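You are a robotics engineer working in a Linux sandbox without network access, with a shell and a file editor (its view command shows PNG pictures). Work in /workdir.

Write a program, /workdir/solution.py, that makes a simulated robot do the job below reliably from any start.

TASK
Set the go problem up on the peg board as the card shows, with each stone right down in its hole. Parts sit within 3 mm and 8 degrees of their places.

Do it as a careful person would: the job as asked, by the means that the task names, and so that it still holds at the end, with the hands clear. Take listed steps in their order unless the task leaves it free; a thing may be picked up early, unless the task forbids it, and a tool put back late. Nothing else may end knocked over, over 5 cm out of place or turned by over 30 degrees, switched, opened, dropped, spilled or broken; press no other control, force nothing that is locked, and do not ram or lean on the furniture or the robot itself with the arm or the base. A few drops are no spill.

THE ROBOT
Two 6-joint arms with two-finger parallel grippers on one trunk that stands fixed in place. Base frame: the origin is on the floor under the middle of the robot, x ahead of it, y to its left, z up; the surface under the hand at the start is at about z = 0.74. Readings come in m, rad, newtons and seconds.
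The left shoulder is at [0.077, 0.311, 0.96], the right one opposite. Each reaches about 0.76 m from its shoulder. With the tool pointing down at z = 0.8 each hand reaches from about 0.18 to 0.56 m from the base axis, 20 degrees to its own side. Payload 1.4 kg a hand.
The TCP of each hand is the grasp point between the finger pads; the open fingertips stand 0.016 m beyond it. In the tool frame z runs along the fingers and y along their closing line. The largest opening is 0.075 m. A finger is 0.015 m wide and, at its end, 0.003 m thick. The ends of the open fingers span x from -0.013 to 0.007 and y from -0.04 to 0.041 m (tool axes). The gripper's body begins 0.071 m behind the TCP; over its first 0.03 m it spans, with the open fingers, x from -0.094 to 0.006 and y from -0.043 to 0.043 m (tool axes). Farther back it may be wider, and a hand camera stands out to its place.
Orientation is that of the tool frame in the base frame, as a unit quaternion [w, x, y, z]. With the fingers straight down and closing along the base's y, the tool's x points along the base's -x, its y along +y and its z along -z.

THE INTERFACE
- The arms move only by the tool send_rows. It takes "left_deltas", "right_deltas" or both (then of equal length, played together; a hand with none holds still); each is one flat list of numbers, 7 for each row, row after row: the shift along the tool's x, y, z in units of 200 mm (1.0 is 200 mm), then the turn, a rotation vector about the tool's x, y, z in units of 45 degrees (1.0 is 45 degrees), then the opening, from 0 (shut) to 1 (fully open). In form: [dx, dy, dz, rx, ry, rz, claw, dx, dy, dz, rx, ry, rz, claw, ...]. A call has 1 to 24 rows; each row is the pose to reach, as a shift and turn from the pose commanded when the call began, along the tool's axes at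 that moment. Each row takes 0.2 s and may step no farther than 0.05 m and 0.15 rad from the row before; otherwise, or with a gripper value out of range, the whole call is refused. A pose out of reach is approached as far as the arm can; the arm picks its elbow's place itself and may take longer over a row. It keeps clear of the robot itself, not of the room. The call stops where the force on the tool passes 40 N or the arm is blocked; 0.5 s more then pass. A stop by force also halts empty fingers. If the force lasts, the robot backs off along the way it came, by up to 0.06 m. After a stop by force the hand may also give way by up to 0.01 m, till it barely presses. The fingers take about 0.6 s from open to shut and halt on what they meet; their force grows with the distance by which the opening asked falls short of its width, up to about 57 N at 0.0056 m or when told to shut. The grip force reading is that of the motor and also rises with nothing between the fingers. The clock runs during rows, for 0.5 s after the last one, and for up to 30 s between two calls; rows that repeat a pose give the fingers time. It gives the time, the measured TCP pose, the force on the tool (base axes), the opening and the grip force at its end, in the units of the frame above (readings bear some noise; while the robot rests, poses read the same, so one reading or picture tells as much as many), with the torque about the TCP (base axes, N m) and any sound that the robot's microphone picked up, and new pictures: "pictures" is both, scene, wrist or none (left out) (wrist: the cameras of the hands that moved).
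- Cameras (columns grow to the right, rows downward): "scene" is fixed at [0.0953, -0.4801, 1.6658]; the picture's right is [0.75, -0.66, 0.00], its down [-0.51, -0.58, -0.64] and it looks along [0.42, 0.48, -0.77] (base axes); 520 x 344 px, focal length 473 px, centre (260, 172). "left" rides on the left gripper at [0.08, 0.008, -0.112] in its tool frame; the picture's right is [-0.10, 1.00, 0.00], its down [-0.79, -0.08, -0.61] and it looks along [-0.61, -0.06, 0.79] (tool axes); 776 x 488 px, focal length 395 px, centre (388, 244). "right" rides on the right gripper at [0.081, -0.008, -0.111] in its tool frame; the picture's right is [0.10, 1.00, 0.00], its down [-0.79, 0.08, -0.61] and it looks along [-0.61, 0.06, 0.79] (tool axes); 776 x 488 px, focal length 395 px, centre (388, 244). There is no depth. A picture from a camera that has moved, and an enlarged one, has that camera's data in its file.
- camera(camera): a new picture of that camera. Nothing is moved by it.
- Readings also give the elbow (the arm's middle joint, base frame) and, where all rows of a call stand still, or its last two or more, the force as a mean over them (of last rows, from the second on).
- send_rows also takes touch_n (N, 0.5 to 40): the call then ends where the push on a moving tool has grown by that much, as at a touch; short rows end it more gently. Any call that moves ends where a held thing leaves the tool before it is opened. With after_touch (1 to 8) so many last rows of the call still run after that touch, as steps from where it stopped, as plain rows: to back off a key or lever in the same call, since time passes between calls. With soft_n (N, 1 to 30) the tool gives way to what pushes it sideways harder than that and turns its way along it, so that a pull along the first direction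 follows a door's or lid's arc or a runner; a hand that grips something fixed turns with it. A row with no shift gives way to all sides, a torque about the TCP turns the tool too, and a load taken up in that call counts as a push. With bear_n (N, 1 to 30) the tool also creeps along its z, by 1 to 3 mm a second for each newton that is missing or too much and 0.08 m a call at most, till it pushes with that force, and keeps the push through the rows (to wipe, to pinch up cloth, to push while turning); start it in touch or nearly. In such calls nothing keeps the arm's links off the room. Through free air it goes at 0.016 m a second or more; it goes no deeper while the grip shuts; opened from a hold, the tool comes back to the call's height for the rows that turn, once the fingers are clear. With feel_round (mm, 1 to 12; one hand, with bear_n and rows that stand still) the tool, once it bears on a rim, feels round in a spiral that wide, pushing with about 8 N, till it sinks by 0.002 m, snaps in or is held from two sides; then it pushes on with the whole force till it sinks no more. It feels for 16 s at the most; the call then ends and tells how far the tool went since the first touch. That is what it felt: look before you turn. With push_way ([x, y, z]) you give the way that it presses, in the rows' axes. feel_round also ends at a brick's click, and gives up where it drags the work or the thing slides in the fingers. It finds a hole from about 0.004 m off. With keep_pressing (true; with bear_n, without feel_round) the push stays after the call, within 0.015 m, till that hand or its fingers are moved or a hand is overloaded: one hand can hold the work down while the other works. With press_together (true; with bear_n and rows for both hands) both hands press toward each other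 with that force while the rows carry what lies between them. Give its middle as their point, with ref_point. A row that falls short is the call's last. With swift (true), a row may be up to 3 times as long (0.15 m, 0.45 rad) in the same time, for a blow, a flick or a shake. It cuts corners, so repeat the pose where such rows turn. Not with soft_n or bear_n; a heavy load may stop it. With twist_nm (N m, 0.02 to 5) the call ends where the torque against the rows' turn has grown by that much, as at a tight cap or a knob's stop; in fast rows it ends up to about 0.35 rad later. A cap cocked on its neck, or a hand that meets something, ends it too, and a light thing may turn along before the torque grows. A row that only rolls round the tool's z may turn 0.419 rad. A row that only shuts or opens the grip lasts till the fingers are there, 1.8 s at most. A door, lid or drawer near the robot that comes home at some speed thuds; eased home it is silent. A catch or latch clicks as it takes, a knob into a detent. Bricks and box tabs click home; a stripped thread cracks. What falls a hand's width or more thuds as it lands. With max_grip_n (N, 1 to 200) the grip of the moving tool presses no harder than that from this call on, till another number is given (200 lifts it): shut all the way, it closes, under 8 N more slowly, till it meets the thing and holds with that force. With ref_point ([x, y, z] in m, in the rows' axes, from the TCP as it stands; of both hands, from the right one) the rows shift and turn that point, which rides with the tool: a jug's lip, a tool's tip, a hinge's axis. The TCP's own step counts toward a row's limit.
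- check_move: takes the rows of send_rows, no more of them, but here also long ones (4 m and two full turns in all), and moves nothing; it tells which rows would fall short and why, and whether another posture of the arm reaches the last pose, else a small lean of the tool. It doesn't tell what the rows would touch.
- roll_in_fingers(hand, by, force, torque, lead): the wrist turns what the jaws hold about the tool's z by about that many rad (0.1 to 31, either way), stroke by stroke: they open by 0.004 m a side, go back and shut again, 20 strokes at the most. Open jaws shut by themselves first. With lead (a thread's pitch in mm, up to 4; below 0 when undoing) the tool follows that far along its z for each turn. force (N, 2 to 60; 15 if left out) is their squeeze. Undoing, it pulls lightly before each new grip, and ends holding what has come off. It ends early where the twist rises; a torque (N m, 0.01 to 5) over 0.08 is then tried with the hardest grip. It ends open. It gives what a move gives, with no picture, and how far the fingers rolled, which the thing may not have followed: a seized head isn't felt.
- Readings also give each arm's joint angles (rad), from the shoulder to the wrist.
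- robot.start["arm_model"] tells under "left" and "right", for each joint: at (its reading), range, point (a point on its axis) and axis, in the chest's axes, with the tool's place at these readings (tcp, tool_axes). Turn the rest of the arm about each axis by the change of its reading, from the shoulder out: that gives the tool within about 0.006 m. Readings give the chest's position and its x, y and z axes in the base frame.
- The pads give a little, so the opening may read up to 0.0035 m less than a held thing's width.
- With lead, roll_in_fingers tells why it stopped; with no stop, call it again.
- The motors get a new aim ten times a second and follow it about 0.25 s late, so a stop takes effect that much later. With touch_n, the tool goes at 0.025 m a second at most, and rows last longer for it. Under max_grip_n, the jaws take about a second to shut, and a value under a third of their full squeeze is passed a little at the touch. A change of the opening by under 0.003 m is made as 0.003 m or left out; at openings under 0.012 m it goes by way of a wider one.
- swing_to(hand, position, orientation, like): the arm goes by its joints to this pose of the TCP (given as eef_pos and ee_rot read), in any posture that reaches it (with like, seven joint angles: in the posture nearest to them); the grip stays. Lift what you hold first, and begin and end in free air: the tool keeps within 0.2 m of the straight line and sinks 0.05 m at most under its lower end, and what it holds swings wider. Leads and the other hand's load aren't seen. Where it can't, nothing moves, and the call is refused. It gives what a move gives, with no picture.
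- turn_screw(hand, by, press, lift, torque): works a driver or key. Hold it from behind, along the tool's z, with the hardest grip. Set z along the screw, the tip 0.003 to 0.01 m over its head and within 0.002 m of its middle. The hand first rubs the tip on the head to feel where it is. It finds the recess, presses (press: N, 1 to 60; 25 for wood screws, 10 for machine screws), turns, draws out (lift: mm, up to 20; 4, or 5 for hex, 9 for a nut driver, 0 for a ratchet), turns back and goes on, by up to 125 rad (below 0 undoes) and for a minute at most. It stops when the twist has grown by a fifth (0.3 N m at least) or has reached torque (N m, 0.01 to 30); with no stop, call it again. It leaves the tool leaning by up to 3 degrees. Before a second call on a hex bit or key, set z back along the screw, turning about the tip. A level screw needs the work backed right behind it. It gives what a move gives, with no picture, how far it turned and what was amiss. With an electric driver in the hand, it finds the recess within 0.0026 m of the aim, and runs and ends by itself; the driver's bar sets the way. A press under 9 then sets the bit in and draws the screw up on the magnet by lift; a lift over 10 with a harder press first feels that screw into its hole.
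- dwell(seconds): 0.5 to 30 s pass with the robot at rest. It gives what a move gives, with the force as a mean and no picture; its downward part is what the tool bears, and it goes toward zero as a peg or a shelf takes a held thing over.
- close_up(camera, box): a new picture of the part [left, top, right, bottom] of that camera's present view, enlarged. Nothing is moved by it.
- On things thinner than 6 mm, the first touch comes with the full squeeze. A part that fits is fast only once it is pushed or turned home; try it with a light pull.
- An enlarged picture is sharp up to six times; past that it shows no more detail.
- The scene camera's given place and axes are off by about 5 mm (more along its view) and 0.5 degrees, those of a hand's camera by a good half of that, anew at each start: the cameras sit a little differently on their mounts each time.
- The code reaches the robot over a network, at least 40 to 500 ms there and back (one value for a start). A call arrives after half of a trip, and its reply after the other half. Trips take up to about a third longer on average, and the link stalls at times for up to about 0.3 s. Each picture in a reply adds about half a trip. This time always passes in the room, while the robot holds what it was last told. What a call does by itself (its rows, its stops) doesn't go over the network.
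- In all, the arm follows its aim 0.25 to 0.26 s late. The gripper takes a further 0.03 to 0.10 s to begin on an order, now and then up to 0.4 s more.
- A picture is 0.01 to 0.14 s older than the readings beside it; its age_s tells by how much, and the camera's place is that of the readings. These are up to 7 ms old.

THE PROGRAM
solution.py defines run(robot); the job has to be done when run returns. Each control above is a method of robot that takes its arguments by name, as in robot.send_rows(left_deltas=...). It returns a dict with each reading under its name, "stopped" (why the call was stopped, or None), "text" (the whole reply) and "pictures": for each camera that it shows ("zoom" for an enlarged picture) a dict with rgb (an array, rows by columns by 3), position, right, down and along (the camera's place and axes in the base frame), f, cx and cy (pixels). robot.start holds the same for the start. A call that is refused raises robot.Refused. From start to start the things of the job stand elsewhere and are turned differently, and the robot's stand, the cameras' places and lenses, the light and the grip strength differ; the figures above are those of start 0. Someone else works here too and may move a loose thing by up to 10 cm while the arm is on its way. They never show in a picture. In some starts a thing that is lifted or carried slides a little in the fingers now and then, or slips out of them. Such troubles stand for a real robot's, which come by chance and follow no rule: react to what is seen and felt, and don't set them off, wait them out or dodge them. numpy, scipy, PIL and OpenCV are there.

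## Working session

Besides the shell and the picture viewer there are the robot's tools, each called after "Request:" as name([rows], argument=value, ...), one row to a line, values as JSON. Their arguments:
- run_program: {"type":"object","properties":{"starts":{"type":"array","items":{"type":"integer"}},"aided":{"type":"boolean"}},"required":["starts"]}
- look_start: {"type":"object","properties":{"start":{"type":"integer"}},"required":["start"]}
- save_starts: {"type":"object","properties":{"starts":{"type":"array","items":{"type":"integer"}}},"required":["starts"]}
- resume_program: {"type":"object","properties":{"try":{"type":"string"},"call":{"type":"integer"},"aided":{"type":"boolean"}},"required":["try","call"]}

Start 0 reads:
time_s: 0.0
left_eef_pos: [0.264, 0.4592, 0.9596]
left_ee_rot: [-0.001, -0.002, 1.0, 0.003]
left_force: [1.1, 0.2, -0.4]
left_wrist_torque: [0.0, 0.01, 0.0]
left_opening: 0.075
left_grasp_force: 0.0
left_joint angles: [-0.567, 0.089, 0.0, 1.815, 1.237, 1.576, -0.564]
left_elbow: [0.0972, 0.323, 1.2231]
right_eef_pos: [0.2584, -0.4666, 0.9604]
right_ee_rot: [-0.001, 0.002, 1.0, -0.004]
right_force: [0.7, 0.0, 0.3]
right_wrist_torque: [0.02, 0.01, -0.01]
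right_opening: 0.075
right_grasp_force: 0.0
right_joint angles: [-0.597, 0.084, 0.0, 1.817, 1.237, 1.58, -0.593]
right_elbow: [0.0948, -0.3238, 1.223]
chest position: [0.0, -0.0001, 0.9601]
chest axes: [[1.0, 0.0, 0.0], [0.0, 1.0, 0.0], [0.0, 0.0, 1.0]]
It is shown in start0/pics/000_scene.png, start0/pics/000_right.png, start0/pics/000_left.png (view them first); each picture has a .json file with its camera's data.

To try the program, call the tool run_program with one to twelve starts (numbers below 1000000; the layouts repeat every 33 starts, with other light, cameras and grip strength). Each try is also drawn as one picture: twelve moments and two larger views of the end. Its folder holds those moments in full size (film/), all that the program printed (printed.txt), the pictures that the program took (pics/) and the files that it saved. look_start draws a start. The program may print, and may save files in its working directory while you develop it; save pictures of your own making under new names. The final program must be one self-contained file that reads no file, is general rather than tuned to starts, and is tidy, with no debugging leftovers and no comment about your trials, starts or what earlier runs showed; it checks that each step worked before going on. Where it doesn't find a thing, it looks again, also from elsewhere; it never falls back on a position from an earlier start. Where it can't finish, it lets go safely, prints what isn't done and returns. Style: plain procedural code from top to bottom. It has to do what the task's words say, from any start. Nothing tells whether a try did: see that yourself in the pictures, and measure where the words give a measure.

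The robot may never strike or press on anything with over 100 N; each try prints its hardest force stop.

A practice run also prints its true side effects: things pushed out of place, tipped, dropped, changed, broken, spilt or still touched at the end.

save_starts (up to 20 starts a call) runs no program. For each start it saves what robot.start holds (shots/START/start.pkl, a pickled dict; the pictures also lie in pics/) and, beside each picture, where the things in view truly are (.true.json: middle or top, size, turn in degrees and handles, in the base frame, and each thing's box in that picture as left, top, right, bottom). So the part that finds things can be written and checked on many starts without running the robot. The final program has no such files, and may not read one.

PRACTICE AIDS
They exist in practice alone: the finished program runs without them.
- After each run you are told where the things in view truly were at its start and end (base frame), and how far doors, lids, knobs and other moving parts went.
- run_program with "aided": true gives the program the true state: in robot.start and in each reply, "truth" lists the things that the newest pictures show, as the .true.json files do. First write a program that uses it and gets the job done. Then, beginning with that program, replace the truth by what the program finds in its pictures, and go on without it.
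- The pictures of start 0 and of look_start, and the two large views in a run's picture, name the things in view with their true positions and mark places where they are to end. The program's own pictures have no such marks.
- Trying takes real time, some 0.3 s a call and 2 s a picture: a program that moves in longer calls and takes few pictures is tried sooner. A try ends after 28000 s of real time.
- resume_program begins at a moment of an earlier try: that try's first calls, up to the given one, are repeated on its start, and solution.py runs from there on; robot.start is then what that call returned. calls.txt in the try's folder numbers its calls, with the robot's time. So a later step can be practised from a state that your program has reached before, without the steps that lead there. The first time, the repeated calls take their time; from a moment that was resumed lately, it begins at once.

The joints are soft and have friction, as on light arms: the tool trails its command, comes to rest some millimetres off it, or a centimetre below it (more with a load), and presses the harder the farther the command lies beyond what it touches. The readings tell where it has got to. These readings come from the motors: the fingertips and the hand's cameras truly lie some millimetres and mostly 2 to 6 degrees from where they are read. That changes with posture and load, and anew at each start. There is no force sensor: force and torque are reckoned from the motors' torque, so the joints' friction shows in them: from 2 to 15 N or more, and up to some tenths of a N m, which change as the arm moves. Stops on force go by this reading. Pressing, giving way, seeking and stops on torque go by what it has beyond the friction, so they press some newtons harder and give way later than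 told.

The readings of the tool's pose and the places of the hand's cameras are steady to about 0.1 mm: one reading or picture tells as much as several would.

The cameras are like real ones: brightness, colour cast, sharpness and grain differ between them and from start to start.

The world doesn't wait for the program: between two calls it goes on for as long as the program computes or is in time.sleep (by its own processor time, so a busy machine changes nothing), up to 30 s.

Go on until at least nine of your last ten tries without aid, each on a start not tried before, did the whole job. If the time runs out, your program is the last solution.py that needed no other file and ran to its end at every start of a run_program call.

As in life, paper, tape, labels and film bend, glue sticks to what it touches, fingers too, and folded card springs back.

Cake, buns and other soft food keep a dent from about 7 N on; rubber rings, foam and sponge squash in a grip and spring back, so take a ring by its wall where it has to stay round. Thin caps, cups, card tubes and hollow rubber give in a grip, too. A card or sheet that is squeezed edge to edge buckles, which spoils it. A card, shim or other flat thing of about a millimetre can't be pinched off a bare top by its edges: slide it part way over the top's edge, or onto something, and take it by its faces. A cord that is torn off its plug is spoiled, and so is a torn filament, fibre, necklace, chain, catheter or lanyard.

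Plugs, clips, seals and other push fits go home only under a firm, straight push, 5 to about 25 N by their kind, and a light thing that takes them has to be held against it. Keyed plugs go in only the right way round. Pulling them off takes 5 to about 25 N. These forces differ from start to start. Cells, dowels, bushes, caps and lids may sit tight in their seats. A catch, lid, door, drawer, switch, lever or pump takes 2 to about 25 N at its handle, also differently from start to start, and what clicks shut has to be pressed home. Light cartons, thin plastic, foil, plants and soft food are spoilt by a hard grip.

```bash
cd /workdir; ls -laR . | head -50; cat start0/pics/*.json; nproc; free -g; python3 -V
```

```text
.:
total 16
drwxr-xr-x  4 agent agent 4096 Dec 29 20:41 .
drwxr-xr-x 22 root  root  4096 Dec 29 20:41 ..
drwxr-xr-x  2 agent agent 4096 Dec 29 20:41 pics
drwxr-xr-x  3 agent agent 4096 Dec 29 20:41 start0

./pics:
total 8
drwxr-xr-x 2 agent agent 4096 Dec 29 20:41 .
drwxr-xr-x 4 agent agent 4096 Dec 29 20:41 ..

./start0:
total 12
drwxr-xr-x 3 agent agent 4096 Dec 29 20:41 .
drwxr-xr-x 4 agent agent 4096 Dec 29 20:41 ..
drwxr-xr-x 2 agent agent 4096 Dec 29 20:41 pics

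./start0/pics:
total 1196
drwxr-xr-x 2 agent agent   4096 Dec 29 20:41 .
drwxr-xr-x 3 agent agent   4096 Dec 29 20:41 ..
-rw-r--r-- 1 agent agent    196 Jan  1  1970 000_left.json
-rw-r--r-- 1 agent agent 388955 Jan  1  1970 000_left.png
-rw-r--r-- 1 agent agent    197 Jan  1  1970 000_right.json
-rw-r--r-- 1 agent agent 543595 Jan  1  1970 000_right.png
-rw-r--r-- 1 agent agent    197 Jan  1  1970 000_scene.json
-rw-r--r-- 1 agent agent 267311 Jan  1  1970 000_scene.png
{"position": [0.1853, 0.4658, 1.071], "right": [0.0953, 0.9954, 0.0061], "down": [0.788, -0.0792, 0.6105], "along": [0.6083, -0.0534, -0.792], "f": 395.0, "cx": 388.0, "cy": 244.0, "age_s": 0.035}{"position": [0.1786, -0.4737, 1.071], "right": [-0.0926, 0.9957, -0.0092], "down": [0.7881, 0.079, 0.6105], "along": [0.6085, 0.0493, -0.792], "f": 395.0, "cx": 388.0, "cy": 244.0, "age_s": 0.018}{"position": [0.0953, -0.4801, 1.6658], "right": [0.7512, -0.66, 0.0], "down": [-0.5098, -0.5803, -0.6351], "along": [0.4192, 0.4771, -0.7725], "f": 472.6, "cx": 260.0, "cy": 172.0, "age_s": 0.068}2
               total        used        free      shared  buff/cache   available
Mem:               3           0           3           0           0           3
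Swap:              0           0           0
Python 3.13.15
```

View /workdir/start0/pics/000_scene.png

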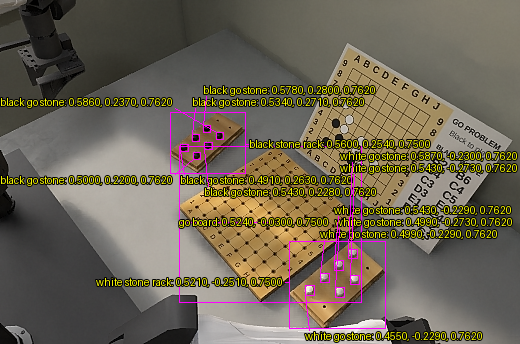

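View /workdir/start0/pics/000_right.png

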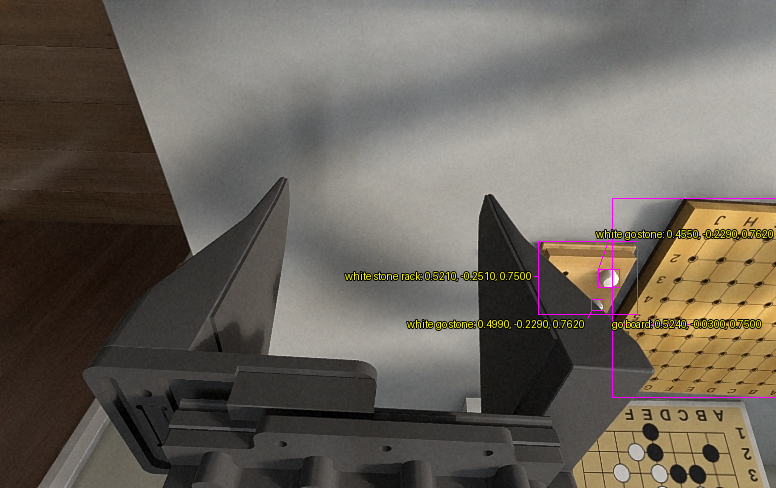

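View /workdir/start0/pics/000_left.png

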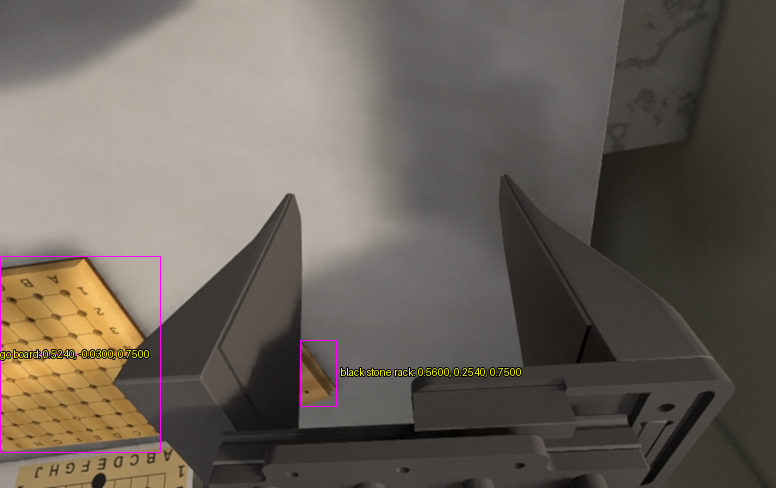

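Request:
save_starts(starts=[0,1,2,3,4,5,6,7,8,9,10,11,12,13,14,15,16,17,18,19])

```text
shots/0: start.pkl, pics/000_scene.true.json, pics/000_right.true.json, pics/000_left.true.json
shots/1: start.pkl, pics/000_scene.true.json, pics/000_right.true.json, pics/000_left.true.json
shots/2: start.pkl, pics/000_scene.true.json, pics/000_right.true.json, pics/000_left.true.json
shots/3: start.pkl, pics/000_scene.true.json, pics/000_right.true.json, pics/000_left.true.json
shots/4: start.pkl, pics/000_scene.true.json, pics/000_right.true.json, pics/000_left.true.json
shots/5: start.pkl, pics/000_scene.true.json, pics/000_right.true.json, pics/000_left.true.json
shots/6: start.pkl, pics/000_scene.true.json, pics/000_right.true.json, pics/000_left.true.json
shots/7: start.pkl, pics/000_scene.true.json, pics/000_right.true.json, pics/000_left.true.json
shots/8: start.pkl, pics/000_scene.true.json, pics/000_right.true.json, pics/000_left.true.json
shots/9: start.pkl, pics/000_scene.true.json, pics/000_right.true.json, pics/000_left.true.json
shots/10: start.pkl, pics/000_scene.true.json, pics/000_right.true.json, pics/000_left.true.json
shots/11: start.pkl, pics/000_scene.true.json, pics/000_right.true.json, pics/000_left.true.json
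shots/12: start.pkl, pics/000_scene.true.json, pics/000_right.true.json, pics/000_left.true.json
shots/13: start.pkl, pics/000_scene.true.json, pics/000_right.true.json, pics/000_left.true.json
shots/14: start.pkl, pics/000_scene.true.json, pics/000_right.true.json, pics/000_left.true.json
shots/15: start.pkl, pics/000_scene.true.json, pics/000_right.true.json, pics/000_left.true.json
shots/16: start.pkl, pics/000_scene.true.json, pics/000_right.true.json, pics/000_left.true.json
shots/17: start.pkl, pics/000_scene.true.json, pics/000_right.true.json, pics/000_left.true.json
shots/18: start.pkl, pics/000_scene.true.json, pics/000_right.true.json, pics/000_left.true.json
shots/19: start.pkl, pics/000_scene.true.json, pics/000_right.true.json, pics/000_left.true.json
```

Request:
look_start(start=1)

```text
time_s: 0.0
left_eef_pos: [0.2488, 0.4709, 1.0134]
left_ee_rot: [0.0, -0.003, 1.0, 0.005]
left_force: [0.0, 0.8, 0.5]
left_wrist_torque: [0.01, 0.05, 0.01]
left_opening: 0.075
left_grasp_force: 0.0
left_joint angles: [-0.63, 0.065, 0.0, 1.627, 1.445, 1.58, -0.621]
left_elbow: [0.09, 0.322, 1.2228]
right_eef_pos: [0.2698, -0.4503, 0.9604]
right_ee_rot: [-0.002, 0.003, 1.0, -0.003]
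right_force: [0.1, -0.1, -1.1]
right_wrist_torque: [0.01, -0.04, -0.03]
right_opening: 0.075
right_grasp_force: 0.1
right_joint angles: [-0.531, 0.093, 0.0, 1.808, 1.243, 1.578, -0.527]
right_elbow: [0.0981, -0.3221, 1.2232]
chest position: [0.0001, -0.0002, 0.9602]
chest axes: [[1.0, 0.0, 0.0], [0.0, 1.0, 0.0], [0.0, 0.0, 1.0]]
pictures: runs/002_start1/pics/000_scene.png, runs/002_start1/pics/000_right.png, runs/002_start1/pics/000_left.png
```

Request:
save_starts(starts=[20,21,22,23,24,25,26,27,28,29,30,31,32,33,34,35,36,37,38,39])

```text
shots/20: start.pkl, pics/000_scene.true.json, pics/000_right.true.json, pics/000_left.true.json
shots/21: start.pkl, pics/000_scene.true.json, pics/000_right.true.json, pics/000_left.true.json
shots/22: start.pkl, pics/000_scene.true.json, pics/000_right.true.json, pics/000_left.true.json
shots/23: start.pkl, pics/000_scene.true.json, pics/000_right.true.json, pics/000_left.true.json
shots/24: start.pkl, pics/000_scene.true.json, pics/000_right.true.json, pics/000_left.true.json
shots/25: start.pkl, pics/000_scene.true.json, pics/000_right.true.json, pics/000_left.true.json
shots/26: start.pkl, pics/000_scene.true.json, pics/000_right.true.json, pics/000_left.true.json
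shots/27: start.pkl, pics/000_scene.true.json, pics/000_right.true.json, pics/000_left.true.json
shots/28: start.pkl, pics/000_scene.true.json, pics/000_right.true.json, pics/000_left.true.json
shots/29: start.pkl, pics/000_scene.true.json, pics/000_right.true.json, pics/000_left.true.json
shots/30: start.pkl, pics/000_scene.true.json, pics/000_right.true.json, pics/000_left.true.json
shots/31: start.pkl, pics/000_scene.true.json, pics/000_right.true.json, pics/000_left.true.json
shots/32: start.pkl, pics/000_scene.true.json, pics/000_right.true.json, pics/000_left.true.json
shots/33: start.pkl, pics/000_scene.true.json, pics/000_right.true.json, pics/000_left.true.json
shots/34: start.pkl, pics/000_scene.true.json, pics/000_right.true.json, pics/000_left.true.json
shots/35: start.pkl, pics/000_scene.true.json, pics/000_right.true.json, pics/000_left.true.json
shots/36: start.pkl, pics/000_scene.true.json, pics/000_right.true.json, pics/000_left.true.json
shots/37: start.pkl, pics/000_scene.true.json, pics/000_right.true.json, pics/000_left.true.json
shots/38: start.pkl, pics/000_scene.true.json, pics/000_right.true.json, pics/000_left.true.json
shots/39: start.pkl, pics/000_scene.true.json, pics/000_right.true.json, pics/000_left.true.json
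```

```bash
cd /workdir; ls shots/0 shots/0/pics; cat shots/0/pics/000_scene.true.json; python3 -c "
import pickle
s=pickle.load(open('shots/0/start.pkl','rb'))
for k,v in s.items():
    if k=='pictures':
        for c,p in v.items(): print(c,{a:(b if a!='rgb' else b.shape) for a,b in p.items()})
    else: print(k,':',v)
"; pip list 2>/dev/null; fc-list | head
```

```text
shots/0:
pics
start.pkl

shots/0/pics:
000_left.json
000_left.png
000_left.true.json
000_right.json
000_right.png
000_right.true.json
000_scene.json
000_scene.png
000_scene.true.json
{"time_s": 0.0, "things": [{"name": "go board", "centre": [0.524, -0.03, 0.75], "size": [0.3, 0.3, 0.02], "yaw": -92.0, "tilt": 0, "foot_top_z": [0.74, 0.76], "box": [179, 146, 361, 302]}, {"name": "black go stone", "centre": [0.491, 0.263, 0.762], "size": [0.018, 0.018, 0.024], "yaw": 101.0, "tilt": 0, "foot_top_z": [0.75, 0.774], "box": [180, 144, 188, 151]}, {"name": "black go stone", "centre": [0.5, 0.22, 0.762], "size": [0.018, 0.018, 0.024], "yaw": 101.0, "tilt": 0, "foot_top_z": [0.75, 0.774], "box": [193, 152, 200, 159]}, {"name": "black go stone", "centre": [0.534, 0.271, 0.762], "size": [0.018, 0.018, 0.024], "yaw": 101.0, "tilt": 0, "foot_top_z": [0.75, 0.774], "box": [192, 134, 199, 141]}, {"name": "black go stone", "centre": [0.543, 0.228, 0.762], "size": [0.018, 0.018, 0.024], "yaw": 101.0, "tilt": 0, "foot_top_z": [0.75, 0.774], "box": [204, 142, 212, 149]}, {"name": "black go stone", "centre": [0.578, 0.28, 0.762], "size": [0.018, 0.018, 0.024], "yaw": 101.0, "tilt": 0, "foot_top_z": [0.75, 0.774], "box": [203, 125, 210, 132]}, {"name": "black go stone", "centre": [0.586, 0.237, 0.762], "size": [0.018, 0.018, 0.024], "yaw": 101.0, "tilt": 0, "foot_top_z": [0.75, 0.774], "box": [216, 132, 223, 139]}, {"name":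 "white go stone", "centre": [0.455, -0.229, 0.762], "size": [0.018, 0.018, 0.024], "yaw": 90.0, "tilt": 0, "foot_top_z": [0.75, 0.774], "box": [305, 285, 314, 295]}, {"name": "white go stone", "centre": [0.499, -0.229, 0.762], "size": [0.018, 0.018, 0.024], "yaw": 90.0, "tilt": 0, "foot_top_z": [0.75, 0.774], "box": [320, 273, 329, 282]}, {"name": "white go stone", "centre": [0.499, -0.273, 0.762], "size": [0.018, 0.018, 0.024], "yaw": 90.0, "tilt": 0, "foot_top_z": [0.75, 0.774], "box": [335, 287, 344, 297]}, {"name": "white go stone", "centre": [0.543, -0.229, 0.762], "size": [0.018, 0.018, 0.024], "yaw": 90.0, "tilt": 0, "foot_top_z": [0.75, 0.774], "box": [334, 260, 343, 270]}, {"name": "white go stone", "centre": [0.543, -0.273, 0.762], "size": [0.018, 0.018, 0.024], "yaw": 90.0, "tilt": 0, "foot_top_z": [0.75, 0.774], "box": [350, 275, 359, 284]}, {"name": "white go stone", "centre": [0.587, -0.23, 0.762], "size": [0.018, 0.018, 0.024], "yaw": 90.0, "tilt": 0, "foot_top_z": [0.75, 0.774], "box": [348, 249, 357, 258]}, {"name": "white stone rack", "centre": [0.521, -0.251, 0.75], "size": [0.1, 0.19, 0.021], "yaw": -90.0, "tilt": 0, "foot_top_z": [0.74, 0.761], "box": [289, 241, 385, 328]}, {"name": "black stone rack", "centre": [0.56, 0.254, 0.75], "size": [0.1, 0.19, 0.021], "yaw": -79.0, "tilt": 0, "foot_top_z": [0.74, 0.761], "box": [170, 112, 245, 173]}]}stopped : None
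text : time_s: 0.0
left_eef_pos: [0.264, 0.4592, 0.9596]
left_ee_rot: [-0.001, -0.002, 1.0, 0.003]
left_force: [1.1, 0.2, -0.4]
left_wrist_torque: [0.0, 0.01, 0.0]
left_opening: 0.075
left_grasp_force: 0.0
left_joint angles: [-0.567, 0.089, 0.0, 1.815, 1.237, 1.576, -0.564]
left_elbow: [0.0972, 0.323, 1.2231]
right_eef_pos: [0.2584, -0.4666, 0.9604]
right_ee_rot: [-0.001, 0.002, 1.0, -0.004]
right_force: [0.7, 0.0, 0.3]
right_wrist_torque: [0.02, 0.01, -0.01]
right_opening: 0.075
right_grasp_force: 0.0
right_joint angles: [-0.597, 0.084, 0.0, 1.817, 1.237, 1.58, -0.593]
right_elbow: [0.0948, -0.3238, 1.223]
chest position: [0.0, -0.0001, 0.9601]
chest axes: [[1.0, 0.0, 0.0], [0.0, 1.0, 0.0], [0.0, 0.0, 1.0]]
time_s : 0.0
left_eef_pos : [0.264, 0.4592, 0.9596]
left_ee_rot : [-0.001, -0.002, 1.0, 0.003]
left_force : [1.1, 0.2, -0.4]
left_wrist_torque : [0.0, 0.01, 0.0]
left_opening : 0.075
left_grasp_force : 0.0
left_joint angles : [-0.567, 0.089, 0.0, 1.815, 1.237, 1.576, -0.564]
left_elbow : [0.0972, 0.323, 1.2231]
right_eef_pos : [0.2584, -0.4666, 0.9604]
right_ee_rot : [-0.001, 0.002, 1.0, -0.004]
right_force : [0.7, 0.0, 0.3]
right_wrist_torque : [0.02, 0.01, -0.01]
right_opening : 0.075
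right_grasp_force : 0.0
right_joint angles : [-0.597, 0.084, 0.0, 1.817, 1.237, 1.58, -0.593]
right_elbow : [0.0948, -0.3238, 1.223]
chest position : [0.0, -0.0001, 0.9601]
chest axes : [[1.0, 0.0, 0.0], [0.0, 1.0, 0.0], [0.0, 0.0, 1.0]]
scene {'position': array([ 0.0953, -0.4801,  1.6658]), 'right': array([ 0.7512, -0.66  ,  0.    ]), 'down': array([-0.5098, -0.5803, -0.6351]), 'along': array([ 0.4192,  0.4771, -0.7725]), 'f': 472.6, 'cx': 260.0, 'cy': 172.0, 'age_s': 0.068, 'rgb': (344, 520, 3)}
right {'position': array([ 0.1786, -0.4737,  1.071 ]), 'right': array([-0.0926,  0.9957, -0.0092]), 'down': array([0.7881, 0.079 , 0.6105]), 'along': array([ 0.6085,  0.0493, -0.792 ]), 'f': 395.0, 'cx': 388.0, 'cy': 244.0, 'age_s': 0.018, 'rgb': (488, 776, 3)}
left {'position': array([0.1853, 0.4658, 1.071 ]), 'right': array([0.0953, 0.9954, 0.0061]), 'down': array([ 0.788 , -0.0792,  0.6105]), 'along': array([ 0.6083, -0.0534, -0.792 ]), 'f': 395.0, 'cx': 388.0, 'cy': 244.0, 'age_s': 0.035, 'rgb': (488, 776, 3)}
arm_model : {'left': {'at': [-0.56706, 0.08849, 0.0, 1.81427, 1.23709, 1.5769, -0.56426], 'range': [[-2.58309, 3.01942], [-1.53589, 2.05949], [0.0, 0.0], [0.03491, 3.05433], [-1.53589, 1.53589], [0.03491, 3.10669], [-2.05949, 2.05949]], 'point': [[0.06, 0.3, -0.0409], [0.0769, 0.3107, 0.0], [0.0769, 0.3107, 0.0], [0.0965, 0.3232, 0.263], [0.3084, 0.4582, 0.2398], [0.3418, 0.4795, 0.1659], [0.3084, 0.4585, 0.1305]], 'axis': [[0.0, 0.0, -1.0], [-0.5372, 0.8435, 0.0], [0.0, 0.0, 0.0], [-0.5372, 0.8435, 0.0], [-0.5372, 0.8435, 0.0], [0.8435, 0.5372, 0.0018], [0.0018, -0.0061, 1.0]], 'slides': [False, False, False, False, False, False, False], 'tcp': [0.2642, 0.4591, -0.0004], 'tool_axes': [[-1.0, -0.0028, 0.0018], [-0.0028, 1.0, 0.0061], [-0.0018, 0.0061, -1.0]]}, 'right':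 {'at': [-0.59725, 0.08308, 0.0, 1.81706, 1.23761, 1.57952, -0.59324], 'range': [[-2.58309, 3.01942], [-1.53589, 2.05949], [0.0, 0.0], [0.03491, 3.05433], [-1.53589, 1.53589], [0.03491, 3.10669], [-2.05949, 2.05949]], 'point': [[0.06, -0.3, -0.0409], [0.0766, -0.3112, 0.0], [0.0766, -0.3112, 0.0], [0.0947, -0.3235, 0.2631], [0.3024, -0.4648, 0.2406], [0.3353, -0.4872, 0.1668], [0.3026, -0.4654, 0.1313]], 'axis': [[0.0, 0.0, 1.0], [0.5624, 0.8269, 0.0], [0.0, 0.0, 0.0], [0.5624, 0.8269, 0.0], [0.5624, 0.8269, 0.0], [-0.8269, 0.5624, -0.0039], [-0.0017, -0.0094, -1.0]], 'slides': [False, False, False, False, False, False, False], 'tcp': [0.2583, -0.4664, 0.0004], 'tool_axes': [[-1.0, 0.0041, 0.0016], [0.0041, 0.9999, -0.0094], [-0.0017, -0.0094, -1.0]]}}bash: fc-list: command not found
```

View /workdir/runs/002_start1/pics/000_scene.png

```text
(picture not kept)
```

```bash
cd /workdir; cat > montage.py <<'E'
import pickle,sys,numpy as np
from PIL import Image, ImageDraw
def mont(ims,cols,fn,scale=1):
    h,w=ims[0].shape[:2]; w2,h2=int(w*scale),int(h*scale)
    rows=(len(ims)+cols-1)//cols
    M=Image.new('RGB',(cols*w2,rows*h2))
    for i,im in enumerate(ims):
        M.paste(Image.fromarray(im).resize((w2,h2),Image.LANCZOS),((i%cols)*w2,(i//cols)*h2))
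    M.save(fn)
if __name__=='__main__':
    for k in range(3):
        ims=[]
        for s in range(k*12,k*12+12):
            im=Image.fromarray(pickle.load(open(f'shots/{s}/start.pkl','rb'))['pictures']['scene']['rgb']); ImageDraw.Draw(im).text((3,3),str(s),fill=(255,0,0)); ims.append(np.array(im))
        mont(ims,3,f'm{k}.png')
E
python3 montage.py; python3 -c "
import json,pickle,numpy as np
for s in range(40):
    T={}
    d=json.load(open(f'shots/{s}/pics/000_scene.true.json'))
    st=pickle.load(open(f'shots/{s}/start.pkl','rb'))
    p=st['pictures']['scene']
    o=''
    nb=nw=0
    for t in d['things']:
        if 'go stone' in t['name']:
            if 'black' in t['name']: nb+=1
            else: nw+=1
            if t['centre'][2]!=0.762 or t['tilt']: o+=f\" !{t['name'][0]} {t['centre']} t{t['tilt']}\"
        else: o+=f\" {t['name'][:5]} {t['centre']} {t['size'][:2]} {t['yaw']}\"
    print(s,nb,nw,o,p['position'],p['f'])
"; python3 -c "import cv2,scipy,numpy,PIL;print(cv2.__version__,scipy.__version__,numpy.__version__,PIL.__version__)"; find / -name "*.ttf" -o -name "*.otf" 2>/dev/null | head
```

```text
0 6 6  go bo [0.524, -0.03, 0.75] [0.3, 0.3] -92.0 white [0.521, -0.251, 0.75] [0.1, 0.19] -90.0 black [0.56, 0.254, 0.75] [0.1, 0.19] -79.0 [ 0.0953 -0.4801  1.6658] 472.6
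1 6 7  go bo [0.522, 0.033, 0.75] [0.3, 0.3] -95.0 !b [0.433, 0.319, 0.752] t0 white [0.525, -0.212, 0.75] [0.1, 0.19] -85.0 black [0.533, 0.273, 0.75] [0.1, 0.19] -85.0 [0.2429 0.3187 1.8188] 457.3
2 6 7  go bo [0.565, -0.051, 0.75] [0.3, 0.3] -92.0 !w [0.574, -0.219, 0.752] t122 black [0.552, 0.178, 0.75] [0.1, 0.19] -92.0 [ 0.2538 -0.339   1.8243] 446.4
3 6 7  go bo [0.492, -0.024, 0.75] [0.3, 0.3] -82.0 !b [0.435, 0.276, 0.752] t0 black [0.518, 0.23, 0.75] [0.1, 0.19] -83.0 white [0.522, -0.26, 0.75] [0.1, 0.19] -90.0 [0.2306 0.1518 1.7428] 464.4
4 6 7  go bo [0.525, -0.079, 0.75] [0.3, 0.3] -88.0 !b [0.489, 0.225, 0.752] t0 !b [0.577, 0.119, 0.752] t0 [ 0.2823 -0.039   1.8909] 442.9
5 6 7  go bo [0.509, -0.021, 0.75] [0.3, 0.3] -84.0 !b [0.487, 0.147, 0.747] t58 !w [0.424, -0.319, 0.752] t0 black [0.498, 0.252, 0.75] [0.1, 0.19] -88.0 white [0.522, -0.26, 0.75] [0.1, 0.19] -90.0 [0.1339 0.1234 2.0992] 472.6
6 6 7  go bo [0.522, -0.008, 0.75] [0.3, 0.3] -92.0 !w [0.468, -0.305, 0.752] t0 !w [0.556, -0.323, 0.752] t180 white [0.523, -0.247, 0.75] [0.1, 0.19] -87.0 black [0.526, 0.222, 0.75] [0.1, 0.19] -94.0 [ 0.1225 -0.0416  1.8105] 395.5
7 6 7  go bo [0.493, -0.067, 0.75] [0.3, 0.3] -92.0 !b [0.443, 0.221, 0.752] t0 !w [0.428, -0.429, 0.747] t58 !w [0.526, -0.245, 0.749] t90 white [0.505, -0.311, 0.75] [0.1, 0.19] -82.0 black [0.492, 0.166, 0.75] [0.1, 0.19] -89.0 [ 0.2781 -0.9348  1.1645] 443.9
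8 6 7  go bo [0.547, -0.023, 0.75] [0.3, 0.3] -90.0 !b [0.483, 0.329, 0.747] t58 !w [0.434, -0.316, 0.752] t0 !w [0.493, -0.203, 0.751] t122 black [0.494, 0.219, 0.75] [0.1, 0.19] -101.0 white [0.522, -0.26, 0.75] [0.1, 0.19] -90.0 [0.2726 0.1892 1.8528] 396.3
9 6 7  go bo [0.533, -0.039, 0.75] [0.3, 0.3] -89.0 !w [0.433, -0.315, 0.752] t0 black [0.515, 0.233, 0.75] [0.1, 0.19] -87.0 white [0.52, -0.259, 0.75] [0.1, 0.19] -90.0 [ 0.1733 -0.0721  1.8359] 389.8
10 5 7  go bo [0.526, -0.022, 0.75] [0.3, 0.3] -89.0 !b [0.418, 0.168, 0.752] t0 !b [0.473, 0.161, 0.752] t0 !b [0.528, 0.163, 0.752] t0 !w [0.448, -0.336, 0.752] t180 !w [0.539, -0.192, 0.751] t122 black [0.522, 0.22, 0.75] [0.1, 0.19] -90.0 white [0.522, -0.258, 0.75] [0.1, 0.19] -91.0 [0.0323 0.4528 1.6458] 472.6
11 6 7  go bo [0.502, -0.014, 0.75] [0.3, 0.3] -91.0 !b [0.408, 0.226, 0.752] t123 !b [0.496, 0.3, 0.752] t180 !w [0.439, -0.314, 0.752] t0 !w [0.545, -0.197, 0.749] t90 white [0.522, -0.26, 0.75] [0.1, 0.19] -90.0 black [0.53, 0.227, 0.75] [0.1, 0.19] -87.0 [0.1329 0.0113 1.8128] 387.9
12 6 7  go bo [0.542, -0.006, 0.75] [0.3, 0.3] -89.0 !b [0.42, 0.255, 0.752] t0 !b [0.527, 0.338, 0.749] t90 !w [0.504, -0.187, 0.752] t180 black [0.522, 0.225, 0.75] [0.1, 0.19] -85.0 white [0.498, -0.262, 0.75] [0.1, 0.19] -85.0 [0.1868 0.4179 1.6455] 429.3
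13 6 7  go bo [0.521, -0.002, 0.75] [0.3, 0.3] -90.0 !w [0.505, -0.166, 0.752] t180 white [0.516, -0.272, 0.75] [0.1, 0.19] -78.0 black [0.573, 0.254, 0.75] [0.1, 0.19] -83.0 [ 0.2381 -0.2351  1.8293] 400.8
14 5 6  go bo [0.526, -0.138, 0.75] [0.3, 0.3] -92.0 !b [0.411, 0.146, 0.752] t180 !w [0.442, -0.416, 0.752] t0 white [0.522, -0.36, 0.75] [0.1, 0.19] -90.0 black [0.534, 0.106, 0.75] [0.1, 0.19] -93.0 [ 0.041  -0.9687  1.772 ] 472.6
15 6 7  go bo [0.539, -0.01, 0.75] [0.3, 0.3] -88.0 !b [0.457, 0.275, 0.752] t0 !b [0.437, 0.204, 0.752] t180 !w [0.508, -0.202, 0.752] t0 !w [0.502, -0.317, 0.752] t0 !w [0.56, -0.2, 0.752] t0 white [0.512, -0.258, 0.75] [0.1, 0.19] -89.0 black [0.557, 0.226, 0.75] [0.1, 0.19] -90.0 [0.1086 0.0189 1.8114] 387.7
16 6 7  go bo [0.574, -0.073, 0.75] [0.3, 0.3] -90.0 !b [0.48, 0.208, 0.752] t0 !b [0.564, 0.224, 0.752] t0 !w [0.476, -0.403, 0.749] t90 white [0.564, -0.307, 0.75] [0.1, 0.19] -83.0 black [0.568, 0.164, 0.75] [0.1, 0.19] -81.0 [ 0.2692 -0.239   1.8711] 455.1
17 6 7  go bo [0.514, -0.032, 0.75] [0.3, 0.3] -92.0 !b [0.597, 0.136, 0.752] t180 !w [0.377, -0.317, 0.749] t90 white [0.522, -0.26, 0.75] [0.1, 0.19] -90.0 black [0.54, 0.24, 0.75] [0.1, 0.19] -102.0 [0.2585 0.0921 1.8474] 472.6
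18 6 7  go bo [0.507, -0.067, 0.75] [0.3, 0.3] -95.0 !b [0.387, 0.166, 0.752] t123 !b [0.469, 0.103, 0.748] t57 !w [0.499, -0.37, 0.752] t0 white [0.505, -0.311, 0.75] [0.1, 0.19] -82.0 black [0.534, 0.186, 0.75] [0.1, 0.19] -79.0 [0.159  0.031  1.8374] 397.0
19 6 7  go bo [0.523, -0.018, 0.75] [0.3, 0.3] -92.0 !w [0.442, -0.206, 0.749] t90 !w [0.529, -0.203, 0.75] t99 white [0.512, -0.267, 0.75] [0.1, 0.19] -75.0 black [0.505, 0.246, 0.75] [0.1, 0.19] -91.0 [ 0.3098 -0.261   1.6905] 366.9
20 6 7  go bo [0.484, -0.071, 0.75] [0.3, 0.3] -87.0 !b [0.517, 0.094, 0.749] t90 black [0.49, 0.208, 0.75] [0.1, 0.19] -89.0 white [0.51, -0.305, 0.75] [0.1, 0.19] -91.0 [ 0.2549 -0.0246  1.8625] 393.5
21 6 7  go bo [0.513, -0.018, 0.75] [0.3, 0.3] -90.0 !w [0.518, -0.203, 0.752] t0 !w [0.622, -0.228, 0.752] t0 white [0.523, -0.262, 0.75] [0.1, 0.19] -85.0 black [0.545, 0.23, 0.75] [0.1, 0.19] -93.0 [0.2382 0.1184 1.8423] 472.6
22 6 7  go bo [0.56, 0.09, 0.75] [0.3, 0.3] -88.0 !b [0.54, 0.371, 0.752] t0 [0.3189 0.6864 1.6213] 456.3
23 6 7  go bo [0.573, -0.08, 0.75] [0.3, 0.3] -86.0 !b [0.568, 0.138, 0.752] t0 black [0.552, 0.195, 0.75] [0.1, 0.19] -84.0 white [0.572, -0.31, 0.75] [0.1, 0.19] -90.0 [ 0.1626 -0.5863  1.6642] 472.6
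24 6 7  go bo [0.484, -0.105, 0.75] [0.3, 0.3] -90.0 !b [0.549, 0.078, 0.752] t160 white [0.495, -0.353, 0.75] [0.1, 0.19] -85.0 black [0.569, 0.154, 0.75] [0.1, 0.19] -88.0 [0.2612 0.2858 1.7498] 472.6
25 5 7  go bo [0.535, -0.003, 0.75] [0.3, 0.3] -88.0 !w [0.492, -0.319, 0.752] t0 !w [0.531, -0.175, 0.752] t180 black [0.513, 0.25, 0.75] [0.1, 0.19] -74.0 white [0.535, -0.258, 0.75] [0.1, 0.19] -87.0 [ 0.2408 -0.2544  1.7523] 451.3
26 5 7  go bo [0.532, 0.024, 0.75] [0.3, 0.3] -89.0 !b [0.55, 0.212, 0.752] t0 !w [0.421, -0.251, 0.752] t0 !w [0.505, -0.155, 0.752] t0 white [0.522, -0.21, 0.75] [0.1, 0.19] -90.0 black [0.522, 0.27, 0.75] [0.1, 0.19] -90.0 [0.2729 0.0027 1.8612] 378.5
27 6 7  go bo [0.539, 0.025, 0.75] [0.3, 0.3] -89.0 !b [0.429, 0.271, 0.75] t99 !b [0.571, 0.197, 0.752] t180 !w [0.426, -0.249, 0.752] t0 black [0.53, 0.265, 0.75] [0.1, 0.19] -94.0 white [0.529, -0.21, 0.75] [0.1, 0.19] -88.0 [0.216  0.2813 1.8092] 438.0
28 6 7  go bo [0.527, -0.131, 0.75] [0.3, 0.3] -90.0 !b [0.47, 0.178, 0.752] t0 white [0.512, -0.353, 0.75] [0.1, 0.19] -88.0 [ 0.2623 -0.087   1.8827] 389.5
29 6 7  go bo [0.493, -0.115, 0.75] [0.3, 0.3] -92.0 !w [0.457, -0.406, 0.752] t1 !w [0.595, -0.437, 0.747] t58 black [0.501, 0.133, 0.75] [0.1, 0.19] -79.0 white [0.524, -0.352, 0.75] [0.1, 0.19] -90.0 [0.2308 0.2147 1.8297] 427.3
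30 6 6  go bo [0.5, -0.028, 0.75] [0.3, 0.3] -89.0 !b [0.432, 0.207, 0.752] t0 white [0.522, -0.257, 0.75] [0.1, 0.19] -89.0 black [0.535, 0.227, 0.75] [0.1, 0.19] -73.0 [-0.1082 -0.7097  1.2366] 472.6
31 6 7  go bo [0.574, 0.024, 0.75] [0.3, 0.3] -88.0 !b [0.52, 0.377, 0.749] t90 !w [0.546, -0.146, 0.752] t123 white [0.577, -0.21, 0.75] [0.1, 0.19] -88.0 [ 0.2742 -0.0654  1.8767] 422.8
32 6 6  go bo [0.526, 0.019, 0.75] [0.3, 0.3] -91.0 !b [0.538, 0.185, 0.752] t180 !w [0.398, -0.245, 0.752] t180 !w [0.515, -0.14, 0.752] t180 white [0.522, -0.21, 0.75] [0.1, 0.19] -90.0 black [0.536, 0.271, 0.75] [0.1, 0.19] -99.0 [0.2138 0.5572 1.6811] 472.6
33 6 7  go bo [0.524, -0.03, 0.75] [0.3, 0.3] -92.0 !w [0.435, -0.324, 0.752] t180 black [0.56, 0.254, 0.75] [0.1, 0.19] -79.0 white [0.521, -0.251, 0.75] [0.1, 0.19] -90.0 [ 0.3357 -0.8103  1.4427] 440.6
34 6 7  go bo [0.522, 0.033, 0.75] [0.3, 0.3] -95.0 !b [0.433, 0.319, 0.752] t0 white [0.525, -0.212, 0.75] [0.1, 0.19] -85.0 black [0.533, 0.273, 0.75] [0.1, 0.19] -85.0 [ 0.1189 -0.0499  1.8268] 404.7
35 6 7  go bo [0.565, -0.051, 0.75] [0.3, 0.3] -92.0 !w [0.574, -0.219, 0.752] t123 white [0.564, -0.324, 0.75] [0.1, 0.19] -73.0 black [0.552, 0.178, 0.75] [0.1, 0.19] -92.0 [0.2602 0.034  1.8707] 413.1
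36 6 7  go bo [0.492, -0.024, 0.75] [0.3, 0.3] -82.0 !b [0.435, 0.276, 0.752] t0 black [0.518, 0.23, 0.75] [0.1, 0.19] -83.0 white [0.522, -0.26, 0.75] [0.1, 0.19] -90.0 [ 0.2431 -0.2585  1.8337] 444.5
37 6 7  go bo [0.525, -0.079, 0.75] [0.3, 0.3] -88.0 !b [0.489, 0.225, 0.752] t0 !b [0.577, 0.119, 0.752] t0 black [0.575, 0.178, 0.75] [0.1, 0.19] -84.0 [ 0.1496 -0.1539  1.8412] 461.0
38 6 7  go bo [0.509, -0.021, 0.75] [0.3, 0.3] -83.0 !b [0.487, 0.148, 0.747] t58 !w [0.424, -0.319, 0.752] t0 black [0.498, 0.252, 0.75] [0.1, 0.19] -88.0 white [0.522, -0.26, 0.75] [0.1, 0.19] -90.0 [0.2193 0.1544 1.7429] 454.0
39 6 7  go bo [0.522, -0.008, 0.75] [0.3, 0.3] -92.0 !w [0.468, -0.305, 0.752] t0 !w [0.556, -0.323, 0.752] t180 black [0.526, 0.222, 0.75] [0.1, 0.19] -94.0 white [0.523, -0.247, 0.75] [0.1, 0.19] -87.0 [0.2885 0.0684 1.7657] 404.9
4.12.0 1.16.1 2.3.5 12.3.0
```

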